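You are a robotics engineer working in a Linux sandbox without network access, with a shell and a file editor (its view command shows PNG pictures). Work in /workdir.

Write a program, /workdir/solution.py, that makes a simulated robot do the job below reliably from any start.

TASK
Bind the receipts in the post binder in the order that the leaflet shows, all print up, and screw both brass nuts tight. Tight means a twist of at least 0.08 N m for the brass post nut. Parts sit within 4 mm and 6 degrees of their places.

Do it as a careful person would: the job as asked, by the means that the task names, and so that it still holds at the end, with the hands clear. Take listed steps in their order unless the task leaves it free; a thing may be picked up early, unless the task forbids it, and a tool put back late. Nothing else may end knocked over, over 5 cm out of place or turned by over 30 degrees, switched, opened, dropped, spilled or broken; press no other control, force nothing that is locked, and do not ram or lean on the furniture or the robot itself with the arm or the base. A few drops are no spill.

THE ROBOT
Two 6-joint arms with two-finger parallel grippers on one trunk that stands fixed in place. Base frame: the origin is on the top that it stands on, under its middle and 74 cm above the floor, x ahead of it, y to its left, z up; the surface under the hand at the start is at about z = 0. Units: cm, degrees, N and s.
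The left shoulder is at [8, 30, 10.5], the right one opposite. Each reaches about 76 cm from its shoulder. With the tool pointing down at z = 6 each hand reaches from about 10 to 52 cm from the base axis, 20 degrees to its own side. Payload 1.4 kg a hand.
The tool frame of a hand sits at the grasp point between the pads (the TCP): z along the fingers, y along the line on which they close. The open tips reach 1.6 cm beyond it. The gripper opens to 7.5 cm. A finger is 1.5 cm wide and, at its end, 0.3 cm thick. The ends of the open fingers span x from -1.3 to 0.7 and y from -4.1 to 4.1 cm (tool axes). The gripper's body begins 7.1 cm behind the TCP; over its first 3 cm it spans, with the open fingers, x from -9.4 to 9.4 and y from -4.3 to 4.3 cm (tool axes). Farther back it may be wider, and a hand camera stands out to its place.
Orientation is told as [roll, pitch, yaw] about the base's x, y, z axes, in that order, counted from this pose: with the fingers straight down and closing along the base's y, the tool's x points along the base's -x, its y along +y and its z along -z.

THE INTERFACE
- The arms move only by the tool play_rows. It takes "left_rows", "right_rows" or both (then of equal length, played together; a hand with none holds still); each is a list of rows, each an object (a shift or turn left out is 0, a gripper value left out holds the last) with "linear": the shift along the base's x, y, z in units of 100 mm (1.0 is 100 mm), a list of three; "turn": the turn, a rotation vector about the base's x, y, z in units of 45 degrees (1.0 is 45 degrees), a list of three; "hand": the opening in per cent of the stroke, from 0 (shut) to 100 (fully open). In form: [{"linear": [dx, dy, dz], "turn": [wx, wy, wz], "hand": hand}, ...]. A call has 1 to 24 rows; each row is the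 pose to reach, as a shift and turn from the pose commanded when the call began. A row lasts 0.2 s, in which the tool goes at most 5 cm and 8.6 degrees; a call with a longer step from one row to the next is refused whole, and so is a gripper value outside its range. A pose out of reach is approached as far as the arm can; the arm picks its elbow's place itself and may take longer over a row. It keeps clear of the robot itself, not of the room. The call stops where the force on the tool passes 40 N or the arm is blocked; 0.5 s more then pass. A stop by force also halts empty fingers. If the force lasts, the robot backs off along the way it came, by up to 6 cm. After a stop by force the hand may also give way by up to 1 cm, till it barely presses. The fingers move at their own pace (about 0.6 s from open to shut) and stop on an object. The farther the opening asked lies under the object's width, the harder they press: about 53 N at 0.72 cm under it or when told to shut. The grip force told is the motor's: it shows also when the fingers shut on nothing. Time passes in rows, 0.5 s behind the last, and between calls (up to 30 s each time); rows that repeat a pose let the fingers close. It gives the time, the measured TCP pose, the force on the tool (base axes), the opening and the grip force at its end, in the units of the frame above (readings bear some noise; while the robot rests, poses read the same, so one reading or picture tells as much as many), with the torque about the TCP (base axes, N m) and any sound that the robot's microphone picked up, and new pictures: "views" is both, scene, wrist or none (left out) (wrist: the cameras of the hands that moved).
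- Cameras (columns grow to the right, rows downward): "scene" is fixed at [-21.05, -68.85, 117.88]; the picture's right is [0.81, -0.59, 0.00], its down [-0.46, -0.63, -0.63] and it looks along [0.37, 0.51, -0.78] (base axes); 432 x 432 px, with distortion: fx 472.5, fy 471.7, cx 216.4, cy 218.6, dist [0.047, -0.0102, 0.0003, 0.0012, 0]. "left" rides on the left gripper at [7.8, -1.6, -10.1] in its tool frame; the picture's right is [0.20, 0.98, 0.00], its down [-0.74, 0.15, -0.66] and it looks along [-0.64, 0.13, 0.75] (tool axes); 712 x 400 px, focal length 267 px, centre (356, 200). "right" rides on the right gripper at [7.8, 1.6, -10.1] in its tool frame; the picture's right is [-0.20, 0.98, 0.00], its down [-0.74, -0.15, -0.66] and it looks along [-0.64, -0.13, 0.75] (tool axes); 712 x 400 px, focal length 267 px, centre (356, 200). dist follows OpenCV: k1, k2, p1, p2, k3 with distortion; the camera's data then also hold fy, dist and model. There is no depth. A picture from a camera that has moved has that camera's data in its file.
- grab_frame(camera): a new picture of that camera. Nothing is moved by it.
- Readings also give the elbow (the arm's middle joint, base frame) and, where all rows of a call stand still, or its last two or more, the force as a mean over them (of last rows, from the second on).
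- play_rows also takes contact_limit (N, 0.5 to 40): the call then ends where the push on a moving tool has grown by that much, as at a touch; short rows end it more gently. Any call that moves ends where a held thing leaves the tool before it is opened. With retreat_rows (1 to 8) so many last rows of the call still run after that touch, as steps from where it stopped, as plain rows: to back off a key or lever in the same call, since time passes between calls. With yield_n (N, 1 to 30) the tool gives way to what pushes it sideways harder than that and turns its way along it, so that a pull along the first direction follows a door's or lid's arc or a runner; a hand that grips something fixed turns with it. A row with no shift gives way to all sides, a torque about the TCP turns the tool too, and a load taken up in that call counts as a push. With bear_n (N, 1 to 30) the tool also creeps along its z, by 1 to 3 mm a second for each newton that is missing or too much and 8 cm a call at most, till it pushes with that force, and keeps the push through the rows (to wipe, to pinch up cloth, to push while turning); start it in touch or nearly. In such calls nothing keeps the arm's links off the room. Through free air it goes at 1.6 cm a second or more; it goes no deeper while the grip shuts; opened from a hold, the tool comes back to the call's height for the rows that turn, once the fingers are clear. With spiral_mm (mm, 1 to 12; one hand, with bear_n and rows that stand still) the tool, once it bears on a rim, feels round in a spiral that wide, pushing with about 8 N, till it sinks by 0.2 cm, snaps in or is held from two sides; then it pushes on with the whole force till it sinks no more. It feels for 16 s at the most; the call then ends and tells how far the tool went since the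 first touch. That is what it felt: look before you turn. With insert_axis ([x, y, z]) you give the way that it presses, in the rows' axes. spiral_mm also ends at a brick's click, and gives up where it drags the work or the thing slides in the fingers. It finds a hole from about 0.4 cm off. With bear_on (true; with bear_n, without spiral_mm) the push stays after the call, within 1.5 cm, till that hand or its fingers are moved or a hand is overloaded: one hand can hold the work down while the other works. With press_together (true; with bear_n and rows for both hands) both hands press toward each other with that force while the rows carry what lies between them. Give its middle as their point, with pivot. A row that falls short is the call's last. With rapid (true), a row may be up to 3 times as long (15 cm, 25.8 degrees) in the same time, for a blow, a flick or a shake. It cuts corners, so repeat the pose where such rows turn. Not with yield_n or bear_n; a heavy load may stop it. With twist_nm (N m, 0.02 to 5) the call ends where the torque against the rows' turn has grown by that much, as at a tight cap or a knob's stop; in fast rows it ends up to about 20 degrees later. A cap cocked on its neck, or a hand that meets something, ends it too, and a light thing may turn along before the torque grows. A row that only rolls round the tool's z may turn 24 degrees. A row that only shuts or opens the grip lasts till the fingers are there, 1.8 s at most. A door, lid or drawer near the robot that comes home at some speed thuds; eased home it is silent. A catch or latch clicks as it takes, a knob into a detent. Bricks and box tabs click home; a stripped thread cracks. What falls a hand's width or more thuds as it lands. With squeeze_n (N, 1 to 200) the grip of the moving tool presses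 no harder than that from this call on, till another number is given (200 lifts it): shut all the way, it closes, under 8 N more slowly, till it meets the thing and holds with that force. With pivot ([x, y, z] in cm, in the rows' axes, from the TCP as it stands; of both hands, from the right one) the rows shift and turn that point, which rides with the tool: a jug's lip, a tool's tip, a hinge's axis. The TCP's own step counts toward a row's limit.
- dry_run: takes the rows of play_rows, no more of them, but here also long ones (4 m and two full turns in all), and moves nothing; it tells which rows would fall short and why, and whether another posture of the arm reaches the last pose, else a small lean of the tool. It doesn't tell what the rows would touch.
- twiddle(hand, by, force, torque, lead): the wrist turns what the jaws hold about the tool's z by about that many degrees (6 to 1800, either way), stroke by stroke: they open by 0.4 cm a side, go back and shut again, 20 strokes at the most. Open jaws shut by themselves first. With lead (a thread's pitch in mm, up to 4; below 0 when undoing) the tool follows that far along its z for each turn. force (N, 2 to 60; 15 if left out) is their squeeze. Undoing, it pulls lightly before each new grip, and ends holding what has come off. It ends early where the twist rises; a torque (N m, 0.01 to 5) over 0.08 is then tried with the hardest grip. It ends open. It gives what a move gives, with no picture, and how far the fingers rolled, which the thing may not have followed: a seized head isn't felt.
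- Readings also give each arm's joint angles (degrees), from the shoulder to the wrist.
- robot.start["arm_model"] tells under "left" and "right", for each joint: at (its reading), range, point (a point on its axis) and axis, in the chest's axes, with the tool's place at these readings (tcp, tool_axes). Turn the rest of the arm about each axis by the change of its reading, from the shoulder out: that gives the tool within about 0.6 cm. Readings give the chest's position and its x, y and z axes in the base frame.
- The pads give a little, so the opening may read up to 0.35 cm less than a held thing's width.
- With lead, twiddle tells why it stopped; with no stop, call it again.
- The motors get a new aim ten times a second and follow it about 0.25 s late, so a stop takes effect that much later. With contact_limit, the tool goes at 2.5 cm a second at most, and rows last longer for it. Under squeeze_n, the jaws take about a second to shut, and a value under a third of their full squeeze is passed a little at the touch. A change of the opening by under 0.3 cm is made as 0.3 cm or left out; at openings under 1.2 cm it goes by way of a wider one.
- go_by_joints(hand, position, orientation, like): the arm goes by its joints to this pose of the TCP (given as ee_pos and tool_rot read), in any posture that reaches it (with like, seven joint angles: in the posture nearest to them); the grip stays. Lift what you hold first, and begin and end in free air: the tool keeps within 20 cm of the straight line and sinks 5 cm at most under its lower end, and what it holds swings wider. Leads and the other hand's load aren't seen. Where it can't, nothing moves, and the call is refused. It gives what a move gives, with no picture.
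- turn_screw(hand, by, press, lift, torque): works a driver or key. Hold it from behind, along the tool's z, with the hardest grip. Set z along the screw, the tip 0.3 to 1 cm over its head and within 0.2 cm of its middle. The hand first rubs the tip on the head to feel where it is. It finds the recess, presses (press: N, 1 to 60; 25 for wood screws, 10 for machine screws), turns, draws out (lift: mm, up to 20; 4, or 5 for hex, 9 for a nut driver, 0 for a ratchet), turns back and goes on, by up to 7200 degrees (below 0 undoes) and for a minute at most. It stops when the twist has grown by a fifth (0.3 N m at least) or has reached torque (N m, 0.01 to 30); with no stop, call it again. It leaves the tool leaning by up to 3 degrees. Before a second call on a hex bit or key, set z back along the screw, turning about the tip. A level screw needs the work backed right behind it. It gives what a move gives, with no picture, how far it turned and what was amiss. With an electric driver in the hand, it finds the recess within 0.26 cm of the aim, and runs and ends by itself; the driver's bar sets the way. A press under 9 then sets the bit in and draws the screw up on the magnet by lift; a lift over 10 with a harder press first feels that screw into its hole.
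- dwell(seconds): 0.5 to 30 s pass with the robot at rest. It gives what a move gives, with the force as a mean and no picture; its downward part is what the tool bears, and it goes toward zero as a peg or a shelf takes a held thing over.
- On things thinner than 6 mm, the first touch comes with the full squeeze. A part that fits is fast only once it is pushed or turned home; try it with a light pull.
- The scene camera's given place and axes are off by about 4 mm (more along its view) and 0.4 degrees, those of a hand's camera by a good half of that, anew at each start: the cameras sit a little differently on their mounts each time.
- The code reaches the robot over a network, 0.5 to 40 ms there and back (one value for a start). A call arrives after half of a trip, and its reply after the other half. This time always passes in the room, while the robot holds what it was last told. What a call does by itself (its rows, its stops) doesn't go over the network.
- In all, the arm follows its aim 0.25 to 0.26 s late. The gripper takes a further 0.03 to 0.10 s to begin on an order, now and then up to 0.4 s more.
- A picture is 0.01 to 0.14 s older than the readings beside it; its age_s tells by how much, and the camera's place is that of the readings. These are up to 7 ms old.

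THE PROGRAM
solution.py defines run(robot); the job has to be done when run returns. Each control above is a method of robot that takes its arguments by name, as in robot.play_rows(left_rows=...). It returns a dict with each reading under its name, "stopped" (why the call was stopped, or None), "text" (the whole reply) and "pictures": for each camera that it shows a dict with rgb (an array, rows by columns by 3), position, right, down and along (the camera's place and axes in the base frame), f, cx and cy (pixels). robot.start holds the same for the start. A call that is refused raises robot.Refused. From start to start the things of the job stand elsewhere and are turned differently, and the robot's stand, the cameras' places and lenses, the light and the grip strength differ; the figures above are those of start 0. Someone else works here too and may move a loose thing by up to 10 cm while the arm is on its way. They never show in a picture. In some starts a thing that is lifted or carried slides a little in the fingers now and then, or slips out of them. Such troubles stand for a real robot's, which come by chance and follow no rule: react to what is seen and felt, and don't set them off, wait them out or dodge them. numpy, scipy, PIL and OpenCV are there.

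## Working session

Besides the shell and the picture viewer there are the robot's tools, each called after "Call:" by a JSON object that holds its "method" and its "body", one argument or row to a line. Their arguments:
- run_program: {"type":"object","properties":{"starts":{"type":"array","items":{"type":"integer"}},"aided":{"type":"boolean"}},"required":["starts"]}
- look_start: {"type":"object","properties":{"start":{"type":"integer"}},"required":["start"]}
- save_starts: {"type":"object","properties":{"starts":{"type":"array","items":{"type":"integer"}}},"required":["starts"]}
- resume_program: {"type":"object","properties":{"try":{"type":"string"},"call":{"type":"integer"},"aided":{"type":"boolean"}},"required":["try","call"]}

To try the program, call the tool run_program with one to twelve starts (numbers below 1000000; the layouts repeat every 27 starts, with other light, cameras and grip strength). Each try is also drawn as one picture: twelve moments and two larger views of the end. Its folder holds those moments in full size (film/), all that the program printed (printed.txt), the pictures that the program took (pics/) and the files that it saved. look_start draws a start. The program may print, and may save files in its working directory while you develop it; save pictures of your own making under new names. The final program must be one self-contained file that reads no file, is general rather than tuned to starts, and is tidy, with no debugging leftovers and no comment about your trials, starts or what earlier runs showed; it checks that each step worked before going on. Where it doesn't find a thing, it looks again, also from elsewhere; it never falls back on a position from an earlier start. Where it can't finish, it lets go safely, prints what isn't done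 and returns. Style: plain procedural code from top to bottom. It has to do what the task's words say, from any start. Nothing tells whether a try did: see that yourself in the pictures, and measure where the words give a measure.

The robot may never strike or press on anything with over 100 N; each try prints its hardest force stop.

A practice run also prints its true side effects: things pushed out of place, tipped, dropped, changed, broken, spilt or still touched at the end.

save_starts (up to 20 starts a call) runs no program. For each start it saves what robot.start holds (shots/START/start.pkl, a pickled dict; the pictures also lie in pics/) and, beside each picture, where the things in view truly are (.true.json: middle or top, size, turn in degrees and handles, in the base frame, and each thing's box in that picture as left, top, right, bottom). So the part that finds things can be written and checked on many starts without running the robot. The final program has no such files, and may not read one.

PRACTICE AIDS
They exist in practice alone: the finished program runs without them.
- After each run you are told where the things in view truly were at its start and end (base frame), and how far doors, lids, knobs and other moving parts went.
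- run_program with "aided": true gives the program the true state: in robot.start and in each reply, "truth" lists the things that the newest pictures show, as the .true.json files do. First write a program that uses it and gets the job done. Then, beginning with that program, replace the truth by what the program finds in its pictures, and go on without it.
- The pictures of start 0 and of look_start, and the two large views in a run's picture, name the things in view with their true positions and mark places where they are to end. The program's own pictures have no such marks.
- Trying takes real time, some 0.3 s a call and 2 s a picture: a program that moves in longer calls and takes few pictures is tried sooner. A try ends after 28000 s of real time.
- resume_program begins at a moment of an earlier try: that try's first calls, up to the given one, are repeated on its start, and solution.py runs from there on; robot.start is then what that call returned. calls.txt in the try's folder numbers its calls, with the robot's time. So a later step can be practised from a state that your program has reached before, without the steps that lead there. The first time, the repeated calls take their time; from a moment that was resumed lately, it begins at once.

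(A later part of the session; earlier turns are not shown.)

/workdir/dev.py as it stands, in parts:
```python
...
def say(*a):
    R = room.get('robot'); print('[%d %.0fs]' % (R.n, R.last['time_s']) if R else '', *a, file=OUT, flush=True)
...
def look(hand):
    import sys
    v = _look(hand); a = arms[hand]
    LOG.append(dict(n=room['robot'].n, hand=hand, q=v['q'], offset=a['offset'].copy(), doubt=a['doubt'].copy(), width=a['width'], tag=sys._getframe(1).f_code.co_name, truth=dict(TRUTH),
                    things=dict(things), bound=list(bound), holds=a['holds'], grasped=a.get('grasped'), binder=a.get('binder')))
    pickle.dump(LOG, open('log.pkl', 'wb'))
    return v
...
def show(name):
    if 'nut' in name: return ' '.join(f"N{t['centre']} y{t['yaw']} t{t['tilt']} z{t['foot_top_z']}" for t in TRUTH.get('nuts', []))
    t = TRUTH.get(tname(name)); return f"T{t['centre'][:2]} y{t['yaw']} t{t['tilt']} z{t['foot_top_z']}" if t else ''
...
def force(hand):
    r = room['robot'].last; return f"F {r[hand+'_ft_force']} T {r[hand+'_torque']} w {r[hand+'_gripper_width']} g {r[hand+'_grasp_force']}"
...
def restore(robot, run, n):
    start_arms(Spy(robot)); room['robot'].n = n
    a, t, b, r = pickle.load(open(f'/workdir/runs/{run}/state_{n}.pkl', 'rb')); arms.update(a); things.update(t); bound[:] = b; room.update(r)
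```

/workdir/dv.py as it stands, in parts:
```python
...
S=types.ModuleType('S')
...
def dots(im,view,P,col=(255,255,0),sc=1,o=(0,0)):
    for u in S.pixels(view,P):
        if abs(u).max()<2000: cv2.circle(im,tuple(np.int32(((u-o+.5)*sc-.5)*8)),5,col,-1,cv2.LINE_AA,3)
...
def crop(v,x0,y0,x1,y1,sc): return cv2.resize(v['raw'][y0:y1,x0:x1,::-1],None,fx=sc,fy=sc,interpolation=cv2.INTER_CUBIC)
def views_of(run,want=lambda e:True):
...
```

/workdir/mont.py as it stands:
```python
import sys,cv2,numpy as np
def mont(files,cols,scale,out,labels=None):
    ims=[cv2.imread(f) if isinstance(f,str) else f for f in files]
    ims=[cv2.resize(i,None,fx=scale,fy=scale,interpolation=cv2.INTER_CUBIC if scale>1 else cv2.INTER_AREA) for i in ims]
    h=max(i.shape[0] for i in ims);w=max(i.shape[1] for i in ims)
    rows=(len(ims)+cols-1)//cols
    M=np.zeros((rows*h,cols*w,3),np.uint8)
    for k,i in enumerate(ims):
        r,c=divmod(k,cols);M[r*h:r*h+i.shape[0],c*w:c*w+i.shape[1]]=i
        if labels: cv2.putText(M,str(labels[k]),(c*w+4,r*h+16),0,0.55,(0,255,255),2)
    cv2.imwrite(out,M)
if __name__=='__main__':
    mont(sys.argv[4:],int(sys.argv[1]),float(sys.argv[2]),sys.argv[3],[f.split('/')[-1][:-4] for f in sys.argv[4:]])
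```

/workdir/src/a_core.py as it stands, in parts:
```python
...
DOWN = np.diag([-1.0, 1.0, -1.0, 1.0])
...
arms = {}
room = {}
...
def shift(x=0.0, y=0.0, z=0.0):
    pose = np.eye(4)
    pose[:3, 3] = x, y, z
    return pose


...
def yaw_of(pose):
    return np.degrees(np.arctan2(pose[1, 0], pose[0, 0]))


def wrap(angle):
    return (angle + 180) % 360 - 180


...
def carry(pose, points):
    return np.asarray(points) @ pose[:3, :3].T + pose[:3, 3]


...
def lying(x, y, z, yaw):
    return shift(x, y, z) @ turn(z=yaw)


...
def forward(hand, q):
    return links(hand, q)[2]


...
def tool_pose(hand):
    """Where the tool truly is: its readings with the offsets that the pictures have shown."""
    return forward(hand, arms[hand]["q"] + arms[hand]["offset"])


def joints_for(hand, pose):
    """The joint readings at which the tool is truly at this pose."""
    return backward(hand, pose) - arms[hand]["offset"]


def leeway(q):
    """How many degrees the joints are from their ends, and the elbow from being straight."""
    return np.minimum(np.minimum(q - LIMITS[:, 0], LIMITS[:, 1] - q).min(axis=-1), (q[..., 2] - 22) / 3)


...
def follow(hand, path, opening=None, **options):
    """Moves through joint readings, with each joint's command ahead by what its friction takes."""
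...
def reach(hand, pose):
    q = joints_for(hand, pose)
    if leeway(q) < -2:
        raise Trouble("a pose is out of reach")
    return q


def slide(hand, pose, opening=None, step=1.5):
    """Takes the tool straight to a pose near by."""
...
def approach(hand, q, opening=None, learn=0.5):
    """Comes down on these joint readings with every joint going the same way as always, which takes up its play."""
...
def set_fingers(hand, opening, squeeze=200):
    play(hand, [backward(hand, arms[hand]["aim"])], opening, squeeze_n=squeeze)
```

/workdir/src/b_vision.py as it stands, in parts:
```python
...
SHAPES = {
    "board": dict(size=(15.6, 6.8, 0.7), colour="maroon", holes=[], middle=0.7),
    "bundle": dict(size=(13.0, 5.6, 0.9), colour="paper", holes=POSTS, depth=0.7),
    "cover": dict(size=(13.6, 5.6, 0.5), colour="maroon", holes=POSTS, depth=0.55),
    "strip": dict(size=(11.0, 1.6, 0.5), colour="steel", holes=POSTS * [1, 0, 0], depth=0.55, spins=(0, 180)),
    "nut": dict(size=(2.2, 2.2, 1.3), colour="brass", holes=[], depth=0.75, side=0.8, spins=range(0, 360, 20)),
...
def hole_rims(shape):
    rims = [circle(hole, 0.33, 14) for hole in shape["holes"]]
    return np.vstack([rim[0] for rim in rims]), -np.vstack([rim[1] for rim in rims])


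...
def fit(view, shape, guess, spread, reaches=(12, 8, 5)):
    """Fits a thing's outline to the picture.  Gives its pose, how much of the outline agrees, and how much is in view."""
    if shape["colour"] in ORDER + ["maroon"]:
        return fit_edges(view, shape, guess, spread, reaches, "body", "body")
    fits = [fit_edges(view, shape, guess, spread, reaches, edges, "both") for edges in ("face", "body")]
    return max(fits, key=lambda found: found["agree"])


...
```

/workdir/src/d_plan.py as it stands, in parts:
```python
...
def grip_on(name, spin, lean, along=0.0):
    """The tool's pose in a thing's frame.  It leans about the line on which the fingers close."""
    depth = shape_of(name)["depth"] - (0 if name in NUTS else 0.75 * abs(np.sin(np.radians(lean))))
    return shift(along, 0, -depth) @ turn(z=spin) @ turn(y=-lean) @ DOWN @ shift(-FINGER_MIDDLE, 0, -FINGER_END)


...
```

```bash
cd /workdir; ./nt 019 747 999 80 230 | sed 's/N\[29.1, -6.8, 0.7\] y-178.0 t0 z\[0.0, 1.3\]//'; cat runs/019*/printed.txt | head
```

```text
[748] top first nut ag 0.89 seen 1.00 d [ 0.09 -0.01 8.09] [-0.12 0.11 0. ] N[34.3, 42.1, 8.5] y-69.0 t0 z[7.8, 9.1] T[32.5, 37.5] y-90.0 t0 z[0.0, 8.3]
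[748] 138 -102 [33.99 41.96 8.84]
[752] start 0 ag 0.87 seen 1.00 [33.95 42.55 9.07] [-0.04 0.59 0.23] N[34.3, 42.1, 8.5] y-69.0 t0 z[7.8, 9.1] T[32.5, 37.5] y-90.0 t0 z[0.0, 8.3]
[754] shut F [-0.6, 1.1, 3.4] T [-0.07, 0.05, -0.08] w 2.04 g 13.7 [-0.09 -0.13 -0.18]
[756] turned True [ 0.13 0.37 0.02 -0.35 -0.87 0.57] F [7.3, 0.3, 2.3] T [0.03, -0.03, 0.1] w 2.01 g 11.9 yaw -102 
[758] end ag 0.89 seen 1.00 [-0.06 -0.28 0.03] N[34.3, 42.1, 8.4] y57.0 t0 z[7.8, 9.1] T[32.5, 37.5] y-90.0 t0 z[0.0, 8.3]
[762] start 1 ag 0.81 seen 1.00 [33.98 42.53 9.14] [ 0.03 -0.02 0.07] N[34.3, 42.1, 8.4] y57.0 t0 z[7.8, 9.1] T[32.5, 37.5] y-90.0 t0 z[0.0, 8.3]
[763] shut F [-0.5, 1.8, 4.4] T [-0.14, 0.06, -0.13] w 2.1 g 14.8 [-0.15 -0.13 -0.05]
[765] turned True [ 0.13 -0.14 0.29 -0.46 -0.81 0.37] F [5.6, -0.2, 2.0] T [0.07, -0.06, 0.11] w 2.01 g 9.0 yaw -102 
[767] end ag 0.85 seen 1.00 [-0.09 -0.28 -0.06] N[34.3, 42.1, 8.4] y-170.0 t0 z[7.7, 9.0] T[32.5, 37.5] y-90.0 t0 z[0.0, 8.3]
[771] start 2 ag 0.91 seen 1.00 [33.97 42.56 9.07] [-0.01 0.03 -0.07] N[34.3, 42.1, 8.4] y-170.0 t0 z[7.7, 9.0] T[32.5, 37.5] y-90.0 t0 z[0.0, 8.3]
[772] shut F [-0.2, 1.3, 4.0] T [-0.06, 0.11, -0.06] w 2.11 g 14.1 [-0.17 -0.11 -0.2 ]
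[774] turned True [ 0.32 0.71 -0.36 0.29 -0.71 0.45] F [6.6, -1.0, 1.2] T [0.02, -0.16, 0.08] w 2.1 g 13.4 yaw -102 
[776] end ag 0.89 seen 1.00 [-0.07 -0.24 -0.05] N[34.3, 42.1, 8.3] y-47.0 t0 z[7.7, 9.0] T[32.5, 37.5] y-90.0 t0 z[0.0, 8.3]
[780] start 3 ag 0.80 seen 1.00 [34. 42.53 9.06] [ 0.04 -0.02 -0.01] N[34.3, 42.1, 8.3] y-47.0 t0 z[7.7, 9.0] T[32.5, 37.5] y-90.0 t0 z[0.0, 8.3]
[781] shut F [-2.5, 0.0, 2.6] T [-0.07, -0.02, -0.11] w 2.1 g 14.7 [-0.08 -0.14 -0.26]
[783] turned True [ 0.17 0.75 -0.33 0.17 -0.62 0.31] F [7.2, -0.1, 0.3] T [0.07, -0.15, 0.09] w 2.09 g 14.1 yaw -102 
[785] end ag 0.85 seen 1.00 [-0.1 -0.16 -0.06] N[34.3, 42.1, 8.3] y71.0 t0 z[7.6, 8.9] T[32.5, 37.5] y-91.0 t0 z[0.0, 8.3]
[789] start 4 ag 0.83 seen 1.00 [33.99 42.56 9. ] [-0.02 0.03 -0.06] N[34.3, 42.1, 8.3] y71.0 t0 z[7.6, 8.9] T[32.5, 37.5] y-91.0 t0 z[0.0, 8.3]
[790] shut F [-1.9, 0.5, 3.2] T [-0.1, 0.04, -0.06] w 2.0 g 14.4 [-0.03 -0.19 -0.06]
[792] turned True [ 0.23 0.03 0.12 -0.36 -0.54 0.57] F [6.0, -0.4, 1.8] T [-0.08, -0.09, 0.11] w 2.0 g 14.0 yaw -102 
[794] end ag 0.85 seen 1.00 [-0.08 -0.24 -0.07] N[34.3, 42.1, 8.2] y-167.0 t0 z[7.6, 8.9] T[32.5, 37.5] y-91.0 t0 z[0.0, 8.3]
[798] start 5 ag 0.85 seen 1.00 [33.98 42.57 8.92] [-0.01 0.01 -0.08] N[34.3, 42.1, 8.2] y-167.0 t0 z[7.6, 8.9] T[32.5, 37.5] y-91.0 t0 z[0.0, 8.3]
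[799] shut F [-1.1, -0.6, 2.6] T [-0.01, 0.03, -0.06] w 2.13 g 8.1 [-0.21 -0.09 -0.18]
[801] turned True [ 0.27 0.57 -0.31 0.19 -1.02 0.71] F [6.7, -0.2, 0.8] T [0.08, -0.14, 0.13] w 2.01 g 9.8 yaw -102 
[803] end ag 0.83 seen 1.00 [-0.09 -0.18 0.02] N[34.3, 42.1, 8.2] y-35.0 t0 z[7.5, 8.8] T[32.5, 37.5] y-91.0 t0 z[0.0, 8.3]
[807] start 6 ag 0.87 seen 1.00 [33.99 42.58 8.86] [ 0.01 0.01 -0.06] N[34.3, 42.1, 8.2] y-35.0 t0 z[7.5, 8.8] T[32.5, 37.5] y-91.0 t0 z[0.0, 8.3]
[808] shut F [-2.3, -0.6, 2.7] T [-0.08, 0.03, -0.07] w 2.14 g 7.7 [-0.13 -0.14 -0.09]
[810] turned True [ 0.06 0.41 -0.21 -0.32 -0.5 0.9 ] F [7.6, 1.1, 1.2] T [-0.01, -0.18, 0.08] w 2.01 g 9.8 yaw -101 
[812] end ag 0.85 seen 1.00 [-0.05 -0.25 -0. ] N[34.3, 42.1, 8.1] y103.0 t0 z[7.5, 8.8] T[32.5, 37.5] y-91.0 t0 z[0.0, 8.3]
[816] start 7 ag 0.89 seen 1.00 [34.01 42.58 8.82] [ 0.02 -0.01 -0.04] N[34.3, 42.1, 8.1] y103.0 t0 z[7.5, 8.8] T[32.5, 37.5] y-91.0 t0 z[0.0, 8.3]
[817] shut F [-0.9, 1.6, 4.1] T [-0.11, 0.03, -0.07] w 2.1 g 14.7 [-0.18 -0.09 -0.06]
[819] turned True [ 0.27 0.07 0.06 -0.22 -0.82 0.61] F [6.4, 1.5, 2.4] T [0.09, -0.17, 0.1] w 2.0 g 9.2 yaw -102 
[821] end ag 0.81 seen 1.00 [-0.08 -0.21 -0.02] N[34.3, 42.1, 8.1] y-123.0 t0 z[7.4, 8.7] T[32.5, 37.5] y-91.0 t0 z[0.0, 8.3]
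[825] start 8 ag 0.85 seen 1.00 [33.99 42.58 8.75] [-0.02 -0. -0.07] N[34.3, 42.1, 8.1] y-123.0 t0 z[7.4, 8.7] T[32.5, 37.5] y-91.0 t0 z[0.0, 8.3]
[826] shut F [-0.2, 0.4, 3.4] T [-0.11, 0.05, -0.07] w 2.1 g 14.7 [-0.11 -0.12 0.07]
[828] turned True [ 0.36 0.24 -0.31 -0.09 -0.18 0.99] F [6.4, 0.6, 1.9] T [-0.08, -0.17, 0.12] w 2.0 g 8.7 yaw -101 
[830] end ag 0.85 seen 1.00 [-0.03 -0.27 -0.02] N[34.3, 42.1, 8.0] y10.0 t0 z[7.4, 8.7] T[32.5, 37.5] y-91.0 t0 z[0.0, 8.3]
[834] start 9 ag 0.83 seen 1.00 [34. 42.59 8.69] [ 0.01 0.01 -0.05] N[34.3, 42.1, 8.0] y10.0 t0 z[7.4, 8.7] T[32.5, 37.5] y-91.0 t0 z[0.0, 8.3]
[835] shut F [-1.3, -0.4, 3.4] T [-0.08, 0.04, -0.06] w 2.11 g 14.6 [-0.09 -0.17 0.05]
[837] turned True [ 0.24 0.29 -0.32 -0.02 -0.89 1.49] F [6.8, -0.4, 2.6] T [0.05, -0.06, 0.25] w 2.06 g 11.5 yaw -101 
[839] end ag 0.87 seen 1.00 [-0.02 -0.33 -0.02] N[34.3, 42.1, 8.0] y-69.0 t0 z[7.4, 8.7] T[32.6, 37.6] y-91.0 t0 z[0.0, 8.3]
[843] start 10 ag 0.89 seen 1.00 [33.99 42.6 8.63] [-0.01 0.01 -0.07] N[34.3, 42.1, 8.0] y-69.0 t0 z[7.4, 8.7] T[32.6, 37.6] y-91.0 t0 z[0.0, 8.3]
[844] shut F [-0.8, 0.7, 4.7] T [-0.15, 0.06, -0.16] w 2.04 g 13.8 [-0.06 -0.17 0.05]
[845] !! play_rows stopped in row 4 (left hand): the torque grew by the amount asked; the commanded pose is now the measured one ['stopped in row 4 (left hand): the torque grew by the amount asked; the commanded pose is now the me
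[845] turned False [-14.68 4.62 -5.44 1.06 -0.12 207.15] F [1.2, 1.1, 0.4] T [0.09, -0.09, -0.1] w 2.09 g 11.3 yaw 120 sition: [0.0, -0.01, 10.5]|chest axes: [[1.0, 0.0, 0.0], [0.0, 1.0, 0.0], [0.0, 0.0, 1.0]]|stopped in row 4 (le
[847] end ag 0.80 seen 1.00 [-0. 0.14 0.02] N[34.3, 42.1, 8.0] y-69.0 t0 z[7.4, 8.7] T[32.6, 37.6] y-91.0 t0 z[0.0, 8.3]
[850] start 11 ag 0.87 seen 1.00 [33.98 42.62 8.63] [-0.01 0.03 0. ] N[34.3, 42.1, 8.0] y-69.0 t0 z[7.4, 8.7] T[32.6, 37.6] y-91.0 t0 z[0.0, 8.3]
[851] shut F [-0.9, 0.6, 4.4] T [-0.05, 0.04, -0.1] w 2.05 g 13.8 [-0.11 -0.11 -0.12]
[852] !! play_rows stopped in row 4 (left hand): the torque grew by the amount asked; the commanded pose is now the measured one ['stopped in row 4 (left hand): the torque grew by the amount asked; the commanded pose is now the me
[852] turned False [-14.85 4.25 -4.65 0.77 0.12 210.39] F [0.4, 1.2, 0.6] T [0.06, -0.11, -0.13] w 2.06 g 14.4 yaw 123 sition: [0.0, -0.01, 10.5]|chest axes: [[1.0, 0.0, 0.0], [0.0, 1.0, 0.0], [0.0, 0.0, 1.0]]|stopped in row 4 (le
[854] end ag 0.83 seen 1.00 [0.06 0.06 0.06] N[34.3, 42.1, 8.0] y-69.0 t0 z[7.4, 8.7] T[32.6, 37.6] y-91.0 t0 z[0.0, 8.3]
[857] start 12 ag 0.89 seen 1.00 [33.96 42.67 8.61] [-0.02 0.05 -0.02] N[34.3, 42.1, 8.0] y-69.0 t0 z[7.4, 8.7] T[32.6, 37.6] y-91.0 t0 z[0.0, 8.3]
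[858] shut F [-1.8, 0.9, 5.0] T [-0.14, 0.1, -0.11] w 2.05 g 15.0 [-0.03 -0.18 0.02]
[859] !! play_rows stopped in row 4 (left hand): the torque grew by the amount asked; the commanded pose is now the measured one ['stopped in row 4 (left hand): the torque grew by the amount asked; the commanded pose is now the me
[859] turned False [-14.7 4.89 -5.67 1.03 0.07 206.33] F [1.5, 1.2, 1.1] T [0.03, -0.13, -0.12] w 2.1 g 11.7 yaw 119 sition: [0.0, -0.01, 10.5]|chest axes: [[1.0, 0.0, 0.0], [0.0, 1.0, 0.0], [0.0, 0.0, 1.0]]|stopped in row 4 (left
[861] end ag 0.85 seen 1.00 [0.07 0.11 0.01] N[34.3, 42.2, 8.0] y-69.0 t0 z[7.4, 8.7] T[32.6, 37.6] y-91.0 t0 z[0.0, 8.3]
[864] start 13 ag 0.91 seen 1.00 [34. 42.63 8.61] [ 0.04 -0.03 0. ] N[34.3, 42.2, 8.0] y-69.0 t0 z[7.4, 8.7] T[32.6, 37.6] y-91.0 t0 z[0.0, 8.3]
[865] shut F [-2.4, -0.4, 3.2] T [-0.02, 0.04, -0.08] w 2.05 g 14.4 [-0.19 -0.07 -0.06]
[866] !! play_rows stopped in row 4 (left hand): the torque grew by the amount asked; the commanded pose is now the measured one ['stopped in row 4 (left hand): the torque grew by the amount asked; the commanded pose is now the me
[866] turned False [-14.75 4.48 -5.14 1.34 0.2 210.98] F [3.5, 2.9, 0.7] T [0.06, -0.1, -0.1] w 2.05 g 14.9 yaw 124 sition: [0.0, -0.01, 10.5]|chest axes: [[1.0, 0.0, 0.0], [0.0, 1.0, 0.0], [0.0, 0.0, 1.0]]|stopped in row 4 (left 
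[868] end ag 0.85 seen 1.00 [0.03 0.09 0.08] N[34.4, 42.2, 8.0] y-69.0 t0 z[7.4, 8.7] T[32.6, 37.6] y-91.0 t0 z[0.0, 8.3]
[871] start 14 ag 0.91 seen 1.00 [34. 42.65 8.64] [-0. 0.02 0.03] N[34.4, 42.2, 8.0] y-69.0 t0 z[7.4, 8.7] T[32.6, 37.6] y-91.0 t0 z[0.0, 8.3]
[872] shut F [-0.8, 1.4, 4.2] T [-0.13, 0.08, -0.1] w 2.05 g 13.8 [-0.08 -0.13 -0.37]
[873] !! play_rows stopped in row 20 (left hand): the held thing left the tool; the commanded pose is now the measured one ['stopped in row 20 (left hand): the held thing left the tool; the commanded pose is now the measured one']
[873] turned False [ -6.48 14.06 -17.7 -0.62 -0.55 116.15] F [-0.5, 0.5, 0.3] T [0.01, 0.0, -0.09] w 0.0 g 6.6 yaw 21 est position: [0.0, -0.01, 10.5]|chest axes: [[1.0, 0.0, 0.0], [0.0, 1.0, 0.0], [0.0, 0.0, 1.0]]|stopped in row 
[875] end ag 0.83 seen 1.00 [ 0.24 -0.2 0.03] N[34.3, 42.1, 8.0] y-69.0 t0 z[7.4, 8.7] T[32.5, 37.6] y-91.0 t0 z[0.0, 8.3]
[878] start 15 ag 0.85 seen 1.00 [33.95 42.62 8.63] [-0.04 -0.03 -0.01] N[34.3, 42.1, 8.0] y-69.0 t0 z[7.4, 8.7] T[32.5, 37.6] y-91.0 t0 z[0.0, 8.3]
[879] shut F [-1.1, 1.7, 4.8] T [-0.08, 0.06, -0.14] w 2.02 g 13.8 [-0.1 -0.14 0.08]
[880] !! play_rows stopped in row 4 (left hand): the torque grew by the amount asked; the commanded pose is now the measured one ['stopped in row 4 (left hand): the torque grew by the amount asked; the commanded pose is now the me
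[880] turned False [-14.78 5.09 -6. 1.56 -0.13 206.86] F [2.6, 0.9, 1.6] T [0.01, -0.05, -0.14] w 2.1 g 12.5 yaw 120 sition: [0.0, -0.01, 10.5]|chest axes: [[1.0, 0.0, 0.0], [0.0, 1.0, 0.0], [0.0, 0.0, 1.0]]|stopped in row 4 (left
[882] end ag 0.83 seen 1.00 [ 0.03 0.14 -0.02] N[34.3, 42.1, 8.0] y-69.0 t0 z[7.4, 8.7] T[32.5, 37.6] y-91.0 t0 z[0.0, 8.3]
[885] start 16 ag 0.89 seen 1.00 [33.93 42.64 8.67] [-0.02 0.02 0.04] N[34.3, 42.1, 8.0] y-69.0 t0 z[7.4, 8.7] T[32.5, 37.6] y-91.0 t0 z[0.0, 8.3]
[886] shut F [-1.0, 2.3, 3.7] T [-0.09, 0.02, -0.1] w 2.05 g 14.3 [-0.18 -0.06 -0.3 ]
[887] !! play_rows stopped in row 4 (left hand): the torque grew by the amount asked; the commanded pose is now the measured one ['stopped in row 4 (left hand): the torque grew by the amount asked; the commanded pose is now the me
[887] turned False [-14.73 5.58 -5.83 1.21 0.36 206.51] F [2.2, 1.6, 0.5] T [0.06, -0.15, -0.13] w 2.09 g 11.0 yaw 119 sition: [0.0, -0.01, 10.5]|chest axes: [[1.0, 0.0, 0.0], [0.0, 1.0, 0.0], [0.0, 0.0, 1.0]]|stopped in row 4 (le
[889] end ag 0.81 seen 1.00 [0.07 0.08 0.03] N[34.3, 42.2, 8.0] y-69.0 t0 z[7.4, 8.7] T[32.5, 37.6] y-91.0 t0 z[0.0, 8.3]
```

```bash
cd /workdir; ls runs/019*/ | tr '\n' ' '
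cat > s2.py <<'EOF'
def on_nut(centre, yaw):
    return lying(*centre, yaw) @ grip_on("first nut", 0, 0)

def stroke_yaws(hand, centre):
    yaws = np.arange(360, -360, -6)
    q = joints_for(hand, np.array([on_nut(centre, yaw) for yaw in yaws]))
    runs = [list(run) for fine, run in itertools.groupby(range(len(yaws)), lambda k: leeway(q[k]) > 4) if fine]
    return yaws[max(runs, key=len)]

def nut_seen(hand, centre):
    f = fit(look(hand), SHAPES['nut'], shift(*centre), [.4, .4, .3, 1, 1, .1], (8, 5))
    return f

def run(robot):
    restore(robot, '019_start38', 831); name = 'first nut'; hand = 'left'; arm = arms[hand]
    centre = np.array([34., 42.59, 8.69])
    yaws = stroke_yaws(hand, centre); say(yaws[0], yaws[-1], centre)
    for k, (sq, tw, n) in enumerate([(20, .08, 99), (20, .08, 99), (20, .15, 10), (30, .15, 10), (30, None, 4), (200, .15, 10), (200, .3, 10), (200, .6, 10), (200, None, 5)]):
        approach(hand, reach(hand, on_nut(centre, yaws[0])), learn=.4)
        f = nut_seen(hand, centre)
        if f['agree'] > .6: centre = f['pose'][:3, 3]
        set_fingers(hand, 0, sq); say(sq, tw, 'shut', force(hand), (tool_pose(hand) - on_nut(centre, yaws[0]))[:3, 3])
        path = [reach(hand, on_nut(centre - [0, 0, .08 * (yaws[0] - y) / 360], y)) for y in yaws[1:n]]
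        ok = follow(hand, path, squeeze_n=sq, **({'twist_nm': tw} if tw else {}))
        say('   turned', ok, (arm['q'] - path[-1])[5], force(hand), 'yaw %.0f' % yaw_of(tool_pose(hand) @ DOWN), [k for k in room['robot'].last if 'sound' in k])
        set_fingers(hand, 5.0)
        f = nut_seen(hand, centre); say('   end', show(name)[-45:], show('board'))
        now = wrap(yaw_of(tool_pose(hand) @ DOWN) - yaws); at = np.abs(now).argmin()
        if at: follow(hand, [reach(hand, on_nut(centre + [0, 0, .3], y)) for y in yaws[:at][::-1]])
    slide(hand, shift(z=4) @ tool_pose(hand))
    say(room['robot'].last.keys())
EOF
./mk s2.py
```

```text
calls.txt film film.png layout.json log.pkl notes.txt pics printed.txt solution.py state_760.pkl state_769.pkl state_778.pkl state_787.pkl state_796.pkl state_805.pkl state_814.pkl state_823.pkl state_832.pkl state_841.pkl state_848.pkl state_855.pkl state_862.pkl state_869.pkl state_876.pkl state_883.pkl state_890.pkl 
```

```bash
cd /workdir; sed -i 's/831/832/' s2.py; ./mk s2.py; head -3 runs/019*/calls.txt; grep -n "^83[0-3]" runs/019*/calls.txt; wc -l runs/019*/calls.txt
```

```text
1 5.8 s play_rows
2 8.2 s play_rows
3 9.5 s play_rows
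830:830 1646.3 s grab_frame
831:831 1651.9 s play_rows
832:832 1655.8 s play_rows
833:833 1658.4 s play_rows
891 runs/019_start38/calls.txt
```

Call:
{"method": "resume_program", "body": {
  "try": "019_start38",
  "call": 832,
  "aided": true
}}

```text
start 38: the program ran to its end; ended at 1749 s after 64 calls; force stops 0; side effects: none; picture: runs/020_start38/film.png
truly, at the start (base frame, cm): green tab card middle [15.4, 65.0, 1.4], turned 12.0 degrees; green banded receipt bundle middle [44.4, 18.1, 0.5], turned -138.0 degrees; orange tab card middle [47.8, 64.4, 1.4], turned -9.0 degrees; orange banded receipt bundle middle [28.1, 14.7, 0.5], turned 0.0 degrees; blue tab card middle [19.1, 48.2, 1.4], turned 12.0 degrees; blue banded receipt bundle middle [59.7, -4.3, 0.5], turned 79.0 degrees; red tab card middle [46.4, 55.9, 1.4], turned -9.0 degrees; red banded receipt bundle middle [20.3, 26.8, 0.5], turned -11.0 degrees; yellow tab card middle [17.2, 56.6, 1.4], turned 12.0 degrees; yellow banded receipt bundle middle [29.5, 6.3, 0.5], turned -4.0 degrees; binder front cover middle [48.5, 73.0, 1.6], turned -9.0 degrees; steel clamp strip middle [48.2, 37.4, 1.6], turned -114.0 degrees; brass post nut middle [43.4, -1.4, 0.7], turned -142.0 degrees; blue gear middle [33.5, -23.0, 0.9], turned -90.0 degrees; binder back board middle [32.5, 37.4, 4.1], turned -90.0 degrees; bar rest middle [48.2, 37.4, 0.7], turned -114.0 degrees
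truly, at the end (base frame, cm): green tab card middle [30.6, 46.3, 0.8], turned 166.0 degrees; green banded receipt bundle middle [31.1, 46.2, 1.3], turned 166.0 degrees; orange tab card middle [30.5, 46.2, 1.9], turned 166.0 degrees; orange banded receipt bundle middle [31.2, 46.1, 2.4], turned 166.0 degrees; blue tab card middle [30.6, 46.3, 3.0], turned 166.0 degrees; blue banded receipt bundle middle [31.1, 46.1, 3.5], turned 166.0 degrees; red tab card middle [30.5, 46.3, 4.0], turned 166.0 degrees; red banded receipt bundle middle [31.1, 46.1, 4.6], turned 166.0 degrees; yellow tab card middle [30.6, 46.3, 5.1], turned 166.0 degrees; yellow banded receipt bundle middle [31.3, 46.1, 5.7], turned 166.0 degrees; binder front cover middle [31.2, 46.1, 6.4], turned 166.0 degrees; steel clamp strip middle [30.8, 44.5, 6.9], turned 167.0 degrees; brass post nut middle [29.1, -6.8, 0.7], turned -178.0 degrees; brass post nut middle [34.7, 43.5, 8.0], turned -172.0 degrees; binder back board middle [30.6, 46.3, 4.1], turned 166.0 degrees; black gear middle [25.5, -23.0, 1.0], turned -90.0 degrees
```

```bash
cd /workdir; ./nt 020 747 999 80 200 | sed 's/N\[29.1, -6.8, 0.7\] y-178.0 t0 z\[0.0, 1.3\]//; s/; the commanded.*//'; cat runs/020*/printed.txt | head
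```

```text
[832] 138 -96 [34. 42.59 8.69]
[835] 20 0.08 shut F [-0.3, 1.5, 4.1] T [-0.1, 0.07, -0.07] w 2.11 g 15.8 [-0.08 -0.19 -0.24]
[836] !! play_rows stopped in row 17 (left hand): the torque grew by the amount asked
[836] turned False 131.89090845838405 F [0.2, 0.3, 0.0] T [-0.08, 0.01, -0.11] w 1.99 g 16.0 yaw 46 []
[838] end 1.3] N[34.3, 42.1, 8.0] y-65.0 t0 z[7.4, 8.7] T[32.5, 37.5] y-91.0 t0 z[0.0, 8.3]
[842] 20 0.08 shut F [-3.1, 1.7, 2.9] T [-0.1, -0.01, -0.18] w 2.0 g 15.8 [ 0. -0.24 0.1 ]
[843] !! play_rows stopped in row 4 (left hand): the torque grew by the amount asked
[843] turned False 209.6284347943073 F [4.8, 3.8, 3.8] T [0.05, -0.09, -0.13] w 2.0 g 16.4 yaw 129 []
[845] end 1.3] N[34.3, 42.1, 8.0] y-69.0 t0 z[7.4, 8.7] T[32.6, 37.6] y-91.0 t0 z[0.0, 8.3]
[849] 20 0.15 shut F [-3.3, 0.5, 2.2] T [-0.1, -0.03, -0.08] w 2.04 g 15.3 [-0.08 -0.15 -0.08]
[850] !! play_rows stopped in row 4 (left hand): the torque grew by the amount asked
[850] turned False 41.735567477724956 F [4.2, 2.2, 2.9] T [0.07, -0.12, -0.07] w 2.01 g 16.7 yaw 127 []
[852] end 1.3] N[34.3, 42.1, 8.0] y-69.0 t0 z[7.4, 8.7] T[32.6, 37.6] y-91.0 t0 z[0.0, 8.3]
[856] 30 0.15 shut F [-1.5, 1.3, 4.9] T [-0.1, 0.06, -0.1] w 2.03 g 27.2 [ 0. -0.21 -0.09]
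[857] !! play_rows stopped in row 4 (left hand): the torque grew by the amount asked
[857] turned False 41.592438524918066 F [3.8, 3.6, 3.1] T [0.1, -0.13, -0.21] w 1.98 g 26.8 yaw 127 []
[859] end 1.3] N[34.5, 42.1, 8.0] y-71.0 t0 z[7.4, 8.7] T[32.5, 37.6] y-93.0 t0 z[0.0, 8.3]
[863] 30 None shut F [-1.0, 2.1, 4.9] T [-0.12, 0.05, -0.1] w 2.05 g 27.1 [-0.28 -0.02 0.01]
[864] turned True 3.9641525047450727 F [-5.1, -4.2, -3.5] T [0.06, 0.07, 0.45] w 2.0 g 25.7 yaw 124 []
[866] end 1.3] N[34.5, 42.1, 8.0] y-71.0 t0 z[7.4, 8.7] T[32.5, 37.6] y-93.0 t0 z[0.0, 8.3]
[870] 200 0.15 shut F [-0.5, 2.2, 6.1] T [-0.13, -0.02, -0.13] w 2.0 g 55.1 [ 0.01 -0.19 0.19]
[871] !! play_rows stopped in row 4 (left hand): the torque grew by the amount asked
[871] turned False 41.60050561061264 F [5.2, 4.3, 4.3] T [0.16, -0.14, -0.27] w 1.93 g 55.3 yaw 127 []
[873] end 1.3] N[34.4, 42.3, 8.0] y-73.0 t0 z[7.4, 8.7] T[32.2, 37.9] y-96.0 t0 z[0.0, 8.3]
[877] 200 0.3 shut F [-0.1, 1.8, 5.2] T [-0.11, 0.08, -0.14] w 2.04 g 54.7 [-0.1 -0.19 -0.39]
[878] turned True 2.124178858349481 F [-8.2, -4.7, -7.0] T [0.16, -0.2, 0.33] w 1.93 g 55.2 yaw 87 []
[880] end .3] N[34.4, 42.4, 8.0] y-113.0 t0 z[7.4, 8.7] T[29.9, 40.4] y-135.0 t0 z[0.0, 8.3]
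[884] 200 0.6 shut F [-0.8, 1.7, 5.1] T [-0.17, 0.15, -0.16] w 1.95 g 55.2 [ 0.2 -0.51 0.53]
[885] turned True 2.3082995930935795 F [-6.8, -2.2, -2.0] T [-0.02, -0.09, 0.59] w 1.92 g 54.9 yaw 86 []
[887] end .3] N[34.5, 43.4, 8.0] y-157.0 t0 z[7.4, 8.7] T[29.9, 45.0] y-179.0 t0 z[0.0, 8.3]
[891] 200 None shut F [-0.1, -0.2, 4.0] T [0.02, 0.02, -0.01] w 1.95 g 54.6 [0.5 0.02 0.25]
[892] turned True 2.1075357237089207 F [-5.8, -4.4, -4.1] T [0.12, -0.07, 0.52] w 1.93 g 54.5 yaw 116 []
[894] end .3] N[34.7, 43.5, 8.0] y-172.0 t0 z[7.4, 8.7] T[30.6, 46.3] y166.0 t0 z[0.0, 8.3]
[896] dict_keys(['stopped', 'text', 'time_s', 'left_ee_pos', 'left_tool_rot', 'left_ft_force', 'left_torque', 'left_gripper_width', 'left_grasp_force', 'left_joint angles', 'left_elbow', 'right_ee_pos
```

```bash
cd /workdir
grep -n "plan strip" runs/018*/notes.txt | cut -c1-150; n=$(grep "plan strip" runs/018_start27/notes.txt | head -1 | sed 's/^\[\([0-9]*\).*/\1/'); ./nt 018_start27 $n $((n+45)) 40 190
```

```text
runs/018_start27/notes.txt:367:[418 797s] == plan strip right straight lean 16 along -1 [0.  1.7 6.5] [ -0.   0. 180.] from [48.81 -2.32  1.8 ] [ 0.  
runs/018_start29/notes.txt:171:[403 811s] == plan strip right straight lean 0 along -0 [0.  1.7 6.5] [ -0.   0. 180.] from [ 45.87 -14.39   1.8 ] [ 0.
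runs/018_start29/notes.txt:177:[417 841s] == plan strip right straight lean 8 along -0 [0.  1.7 6.5] [ -0.  -0. 180.] from [ 45.61 -13.57   1.69] [ 0.
runs/018_start38/notes.txt:243:[647 1220s] == plan strip left straight lean 0 along -0 [0.  1.7 6.5] [ -0.   0. 180.] from [48.36 37.23  1.8 ] [ 0.   
[418] top cover ag 0.98 seen 0.92 d [-0.24 -0.06 -0.07] [-0.07 -0.45 -0.2 ] T[32.4, 3.2] y-91.0 t0 z[6.1, 6.6] T[32.4, 2.5] y-90.0 t0 z[0.0, 8.3]
[418] studs [-0.25 2.75 0.75 1.75] [0.67 0.71] [0.13 0.05 0.02 0.36]
[418] == plan strip right straight lean 16 along -1 [0. 1.7 6.5] [ -0. 0. 180.] from [48.81 -2.32 1.8 ] [ 0. 0. 63.38]
[424] top cover ag 0.91 seen 0.71 d [-0.11 -0.04 -0.25] [-0.07 0.79 -0.03] T[32.4, 3.2] y-91.0 t0 z[6.1, 6.6] T[32.4, 2.5] y-90.0 t0 z[0.0, 8.3]
[424] studs [-0.75 1.75 -1. -1.25] [0.71 0.62] [ 0.15 0.02 0.18 -0.31]
[427] close strip [-0.41 0.88 0.05] [0. 0. 0.12] T[49.0, -3.0] y-117.0 t0 z[1.3, 1.8]
[430] gripped [-0.01 -0.01 0.08] F [-5.8, -4.7, 1.4] T [0.13, 0.06, 0.12] w 1.47 g 52.5
[432] held strip ag 0.68 seen 0.51 d [-0.44 0.08 -0.08] [-1.06 1.73 -1.02] T[49.1, -2.9] y-117.0 t1 z[5.8, 6.4] 
[434] held strip ag 0.79 seen 0.46 d [ 0.87 0.01 -0.35] [-1.08 2.97 -0.26] T[34.0, 3.3] y-90.0 t2 z[9.5, 10.1] 
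[439] dip [0.04 0.12] exp [0.04 0.06] gap 0.58 first 0.19 sunk 0.19 F [-6.7, -6.2, 0.2] T [-0.15, 0.06, 0.01] w 1.47 g 52.5
[441] held strip ag 0.89 seen 0.50 d [-0.36 -0. -0.03] [-0.22 -0.22 0.68] T[34.2, 2.6] y-89.0 t3 z[8.9, 10.0] 
[443] dip [ 0.02 -0.03] exp [0.04 0.06] gap 0.52 first 0.29 sunk 0.29 F [-4.0, -4.8, 2.1] T [-0.08, 0.03, 0.04] w 1.47 g 53.5
[445] held strip ag 0.91 seen 0.50 d [-0.05 -0.01 -0.05] [-0.26 1.63 -0.24] T[34.1, 2.8] y-90.0 t2 z[9.1, 10.1] 
[447] dip [0.09 0.09] exp [0.04 0.06] gap 0.58 first 0.33 sunk 0.33 F [-4.0, -4.3, 1.5] T [-0.04, -0.07, 0.02] w 1.47 g 53.1
[449] held strip ag 0.92 seen 0.51 d [0. 0.01 0.04] [ 0.01 -0.2 0.33] T[34.2, 3.0] y-90.0 t4 z[9.0, 10.2] 
[451] dip [-0.12 0.09] exp [0.04 0.06] gap 0.65 first 0.26 sunk 0.26 F [-5.6, -5.6, 1.1] T [-0.05, -0.03, 0.02] w 1.47 g 53.0
[453] held strip ag 0.93 seen 0.50 d [-0.05 0.02 0.07] [0.31 0.61 0.2 ] T[34.0, 2.9] y-90.0 t3 z[9.1, 10.2] 
[455] dip [0.23 0.02] exp [0.04 0.06] gap 0.59 first 0.29 sunk 0.29 F [-7.2, -6.8, -0.4] T [0.01, -0.07, 0.04] w 1.47 g 52.6
[457] held strip ag 0.89 seen 0.49 d [ 0.14 -0.02 -0.09] [-0.81 1.01 0.28] T[34.4, 2.9] y-90.0 t2 z[8.9, 9.6] 
[459] dip [-0.07 0.16] exp [0.04 0.06] gap 0.45 first 0.33 sunk 0.33 F [-3.8, -4.8, 1.1] T [-0.05, 0.0, 0.0] w 1.47 g 53.0
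[461] held strip ag 0.96 seen 0.49 d [-0.01 0.01 0. ] [-0.24 0.85 0.13] T[34.1, 2.9] y-90.0 t2 z[9.1, 9.8] 
```

```bash
cd /workdir; ./nt 018_start27 463 500 24 190; cat > t19.py <<'EOF'
from dv import *
ims=[]
for run,ns in (('018_start27',(432,441,453)),('018_start29',(430,434,440)),):
  for v in list(views_of(run,lambda e:e['holds']=='strip'))[:6:2]:
    e=v['log'];pose=S.tool_pose(v['hand'])@e['grasped']
    im=v['raw'][...,::-1].copy();cv2.putText(im,str(e['n']),(5,30),0,1,(0,255,255),2);ims.append(im)
mont(ims,2,1,'v/a.png')
EOF
python3 t19.py
```

```text
[464] dip [0.14 0.3 ] exp [0.04 0.06] gap 0.54 first 1.10 sunk 1.28 F [-7.5, -8.6, 0.3] T [0.01, -0.05, -0.04] w 1.47 g 53.0
[465] lowered [0.15 0.17 0.55] F [6.2, 7.1, 5.6] T [-0.22, 0.11, -0.01] w 1.47 g 53.1
[468] top cover ag 0.89 seen 0.72 d [-0.03 0.01 -0.02] [-0.88 0.75 0.39] T[32.4, 3.2] y-90.0 t0 z[6.1, 6.6] T[32.4, 2.5] y-90.0 t0 z[0.0, 8.3]
[468] top cover ag 0.15 seen 0.75 d [-1.12 -1.08 -0.6 ] [-0.25 0.94 10.36] T[32.4, 3.2] y-90.0 t0 z[6.1, 6.6] T[32.4, 2.5] y-90.0 t0 z[0.0, 8.3]
[474] top cover ag 0.79 seen 0.75 d [ 0.01 -0.01 -0.11] [-0.2 -0.25 0.07] T[32.4, 3.2] y-90.0 t0 z[6.1, 6.6] T[32.4, 2.5] y-90.0 t0 z[0.0, 8.3]
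[474] top cover ag 0.22 seen 0.74 d [-0.36 -0.84 -1.07] [ 0.52 3.19 -9.57] T[32.4, 3.2] y-90.0 t0 z[6.1, 6.6] T[32.4, 2.5] y-90.0 t0 z[0.0, 8.3]
[476] top cover ag 0.86 seen 0.82 d [-0.67 -0.22 -0.02] [1.88 2.03 1.58] T[32.4, 3.2] y-90.0 t0 z[6.1, 6.6] T[32.4, 2.5] y-90.0 t0 z[0.0, 8.3]
[479] top cover ag 0.74 seen 0.76 d [ 0.14 -0.34 -0.36] [ 1.86 -2.42 -0.95] T[32.4, 3.2] y-90.0 t0 z[6.1, 6.6] T[32.4, 2.5] y-90.0 t0 z[0.0, 8.3]
[479] studs [-5.25 2.75 -4.5 -1.75] [0.44 0.25] [ 0.18 -0.23 0.01 0.01]
[479] top strip ag 0.26 seen 0.78 d [-0.01 0.03 0.02] [-0.06 0.29 -0.52] T[34.2, 3.0] y-90.0 t0 z[7.4, 7.9] T[32.4, 2.5] y-90.0 t0 z[0.0, 8.3]
[481] top cover ag 0.77 seen 0.90 d [ 0.29 0.21 -1.75] [-0.58 0.37 1.39] T[32.4, 3.2] y-90.0 t0 z[6.1, 6.6] T[32.4, 2.5] y-90.0 t0 z[0.0, 8.3]
[481] top cover ag 0.86 seen 0.81 d [-0.71 -0.67 0.12] [0.64 1.23 1.66] T[32.4, 3.2] y-90.0 t0 z[6.1, 6.6] T[32.4, 2.5] y-90.0 t0 z[0.0, 8.3]
[484] top cover ag 0.72 seen 0.77 d [ 0.19 -0.32 -0.18] [-0.37 -0.42 -0.59] T[32.4, 3.2] y-90.0 t0 z[6.1, 6.6] T[32.4, 2.5] y-90.0 t0 z[0.0, 8.3]
[484] studs [-5. -1.5 -4.5 -4.5] [0.44 0.26] [-0.02 -0.25 -0.01 0.02]
[484] top strip ag 0.35 seen 0.78 d [-0.02 0.05 0.02] [-0.04 0.33 -0.64] T[34.2, 3.0] y-90.0 t0 z[7.4, 7.9] T[32.4, 2.5] y-90.0 t0 z[0.0, 8.3]
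[486] top cover ag 0.79 seen 0.91 d [ 0.53 0.15 -1.76] [-0.65 0.51 1.59] T[32.4, 3.2] y-90.0 t0 z[6.1, 6.6] T[32.4, 2.5] y-90.0 t0 z[0.0, 8.3]
[486] top cover ag 0.86 seen 0.82 d [-0.53 -0.73 0.14] [0.16 0.92 1.71] T[32.4, 3.2] y-90.0 t0 z[6.1, 6.6] T[32.4, 2.5] y-90.0 t0 z[0.0, 8.3]
[489] top cover ag 0.74 seen 0.78 d [ 0.21 -0.29 -0.24] [-0.33 -1.37 -0.65] T[32.4, 3.2] y-90.0 t0 z[6.1, 6.6] T[32.4, 2.5] y-90.0 t0 z[0.0, 8.3]
[489] studs [-5. -0.75 -4.75 -4. ] [0.44 0.27] [ 0.02 -0.25 -0. 0.02]
[489] top strip ag 0.35 seen 0.78 d [-0.03 0.02 -0. ] [ 0.03 0.39 -0.59] T[34.2, 3.0] y-90.0 t0 z[7.4, 7.9] T[32.4, 2.5] y-90.0 t0 z[0.0, 8.3]
```

View /workdir/v/a.png

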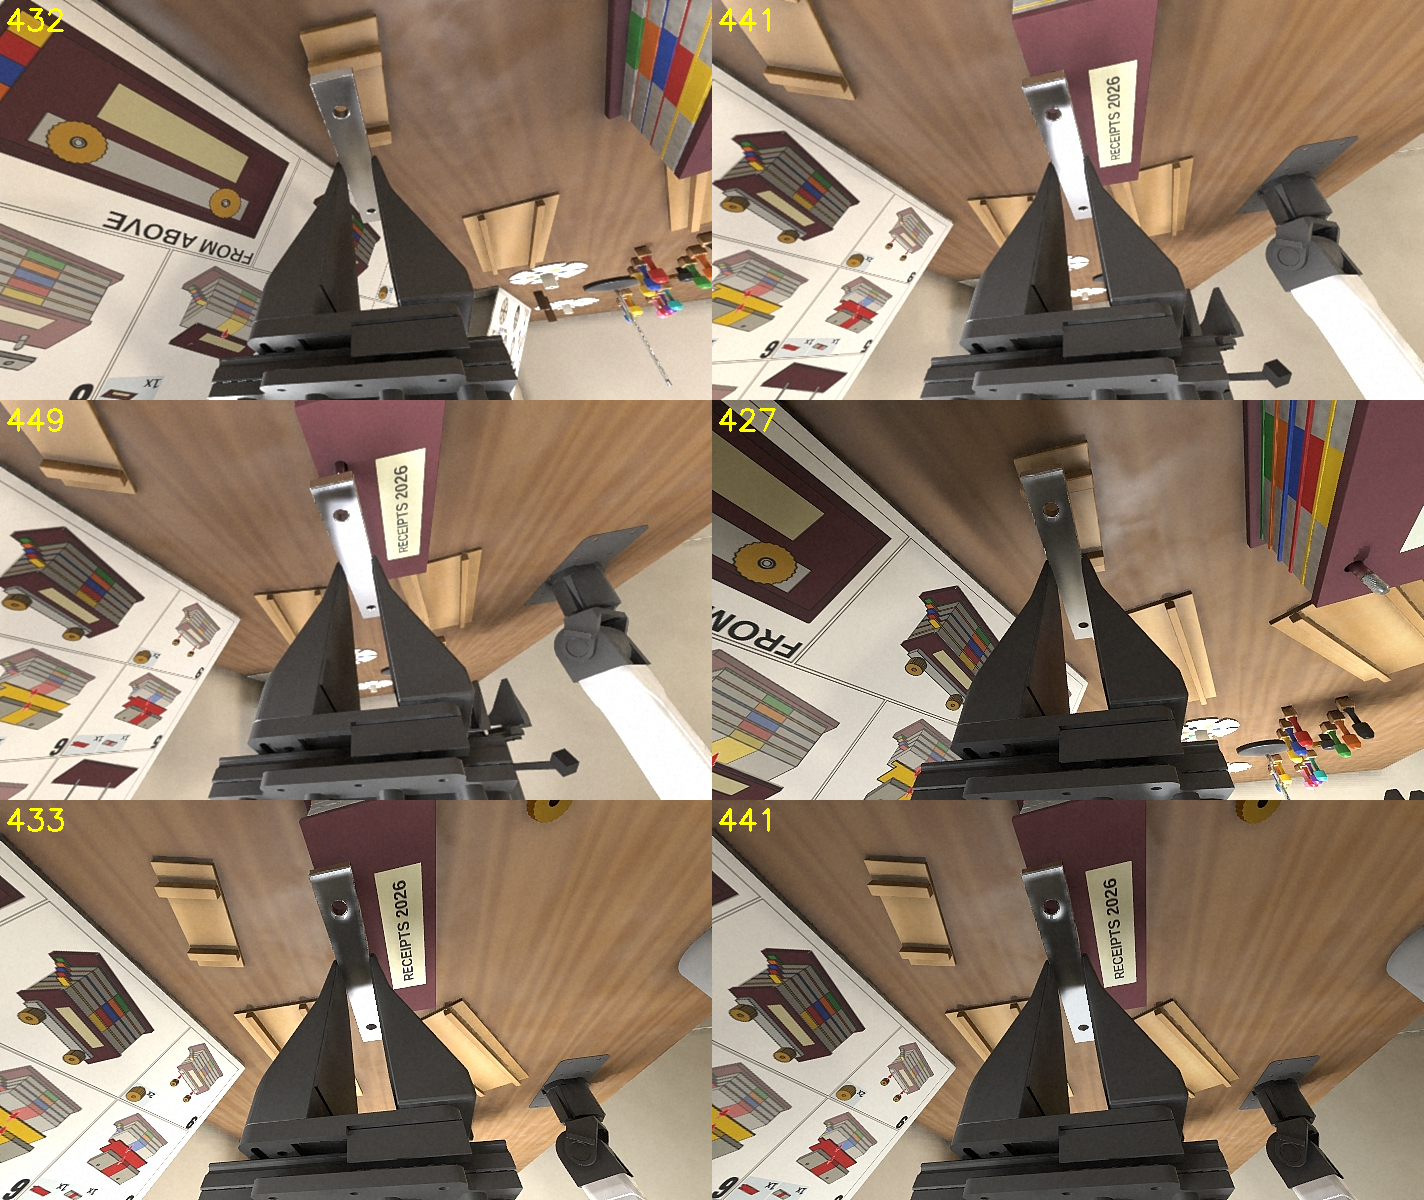

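```bash
cd /workdir; cat > t19.py <<'EOF'
from dv import *
ims=[]
for run,ks in (('018_start27',(0,1,5)),('018_start29',(0,2)),('018_start38',(0,1))):
  V=list(views_of(run,lambda e:e['holds']=='strip'))
  for k in ks:
    v=V[k];e=v['log'];pose=S.forward(v['hand'],v['q']+e['offset'])@V[0]['log']['grasped']
    x0=300 if v['hand']=='right' else 316
    im=crop(v,x0,55,x0+96,255,3);dots(im,v,S.carry(pose,S.hole_rims(S.SHAPES['strip'])[0]),sc=3,o=(x0,55))
    m=cv2.resize(v['clear'][55:255,x0:x0+96],None,fx=3,fy=3);im[cv2.Canny(np.uint8(m*255),50,100)>0]=(0,0,255)
    cv2.putText(im,str(e['n']),(5,30),0,1,(0,255,255),2);ims.append(im)
cv2.imwrite('v/a.png',np.hstack(ims))
EOF
python3 t19.py
```

```text
(no output)
```

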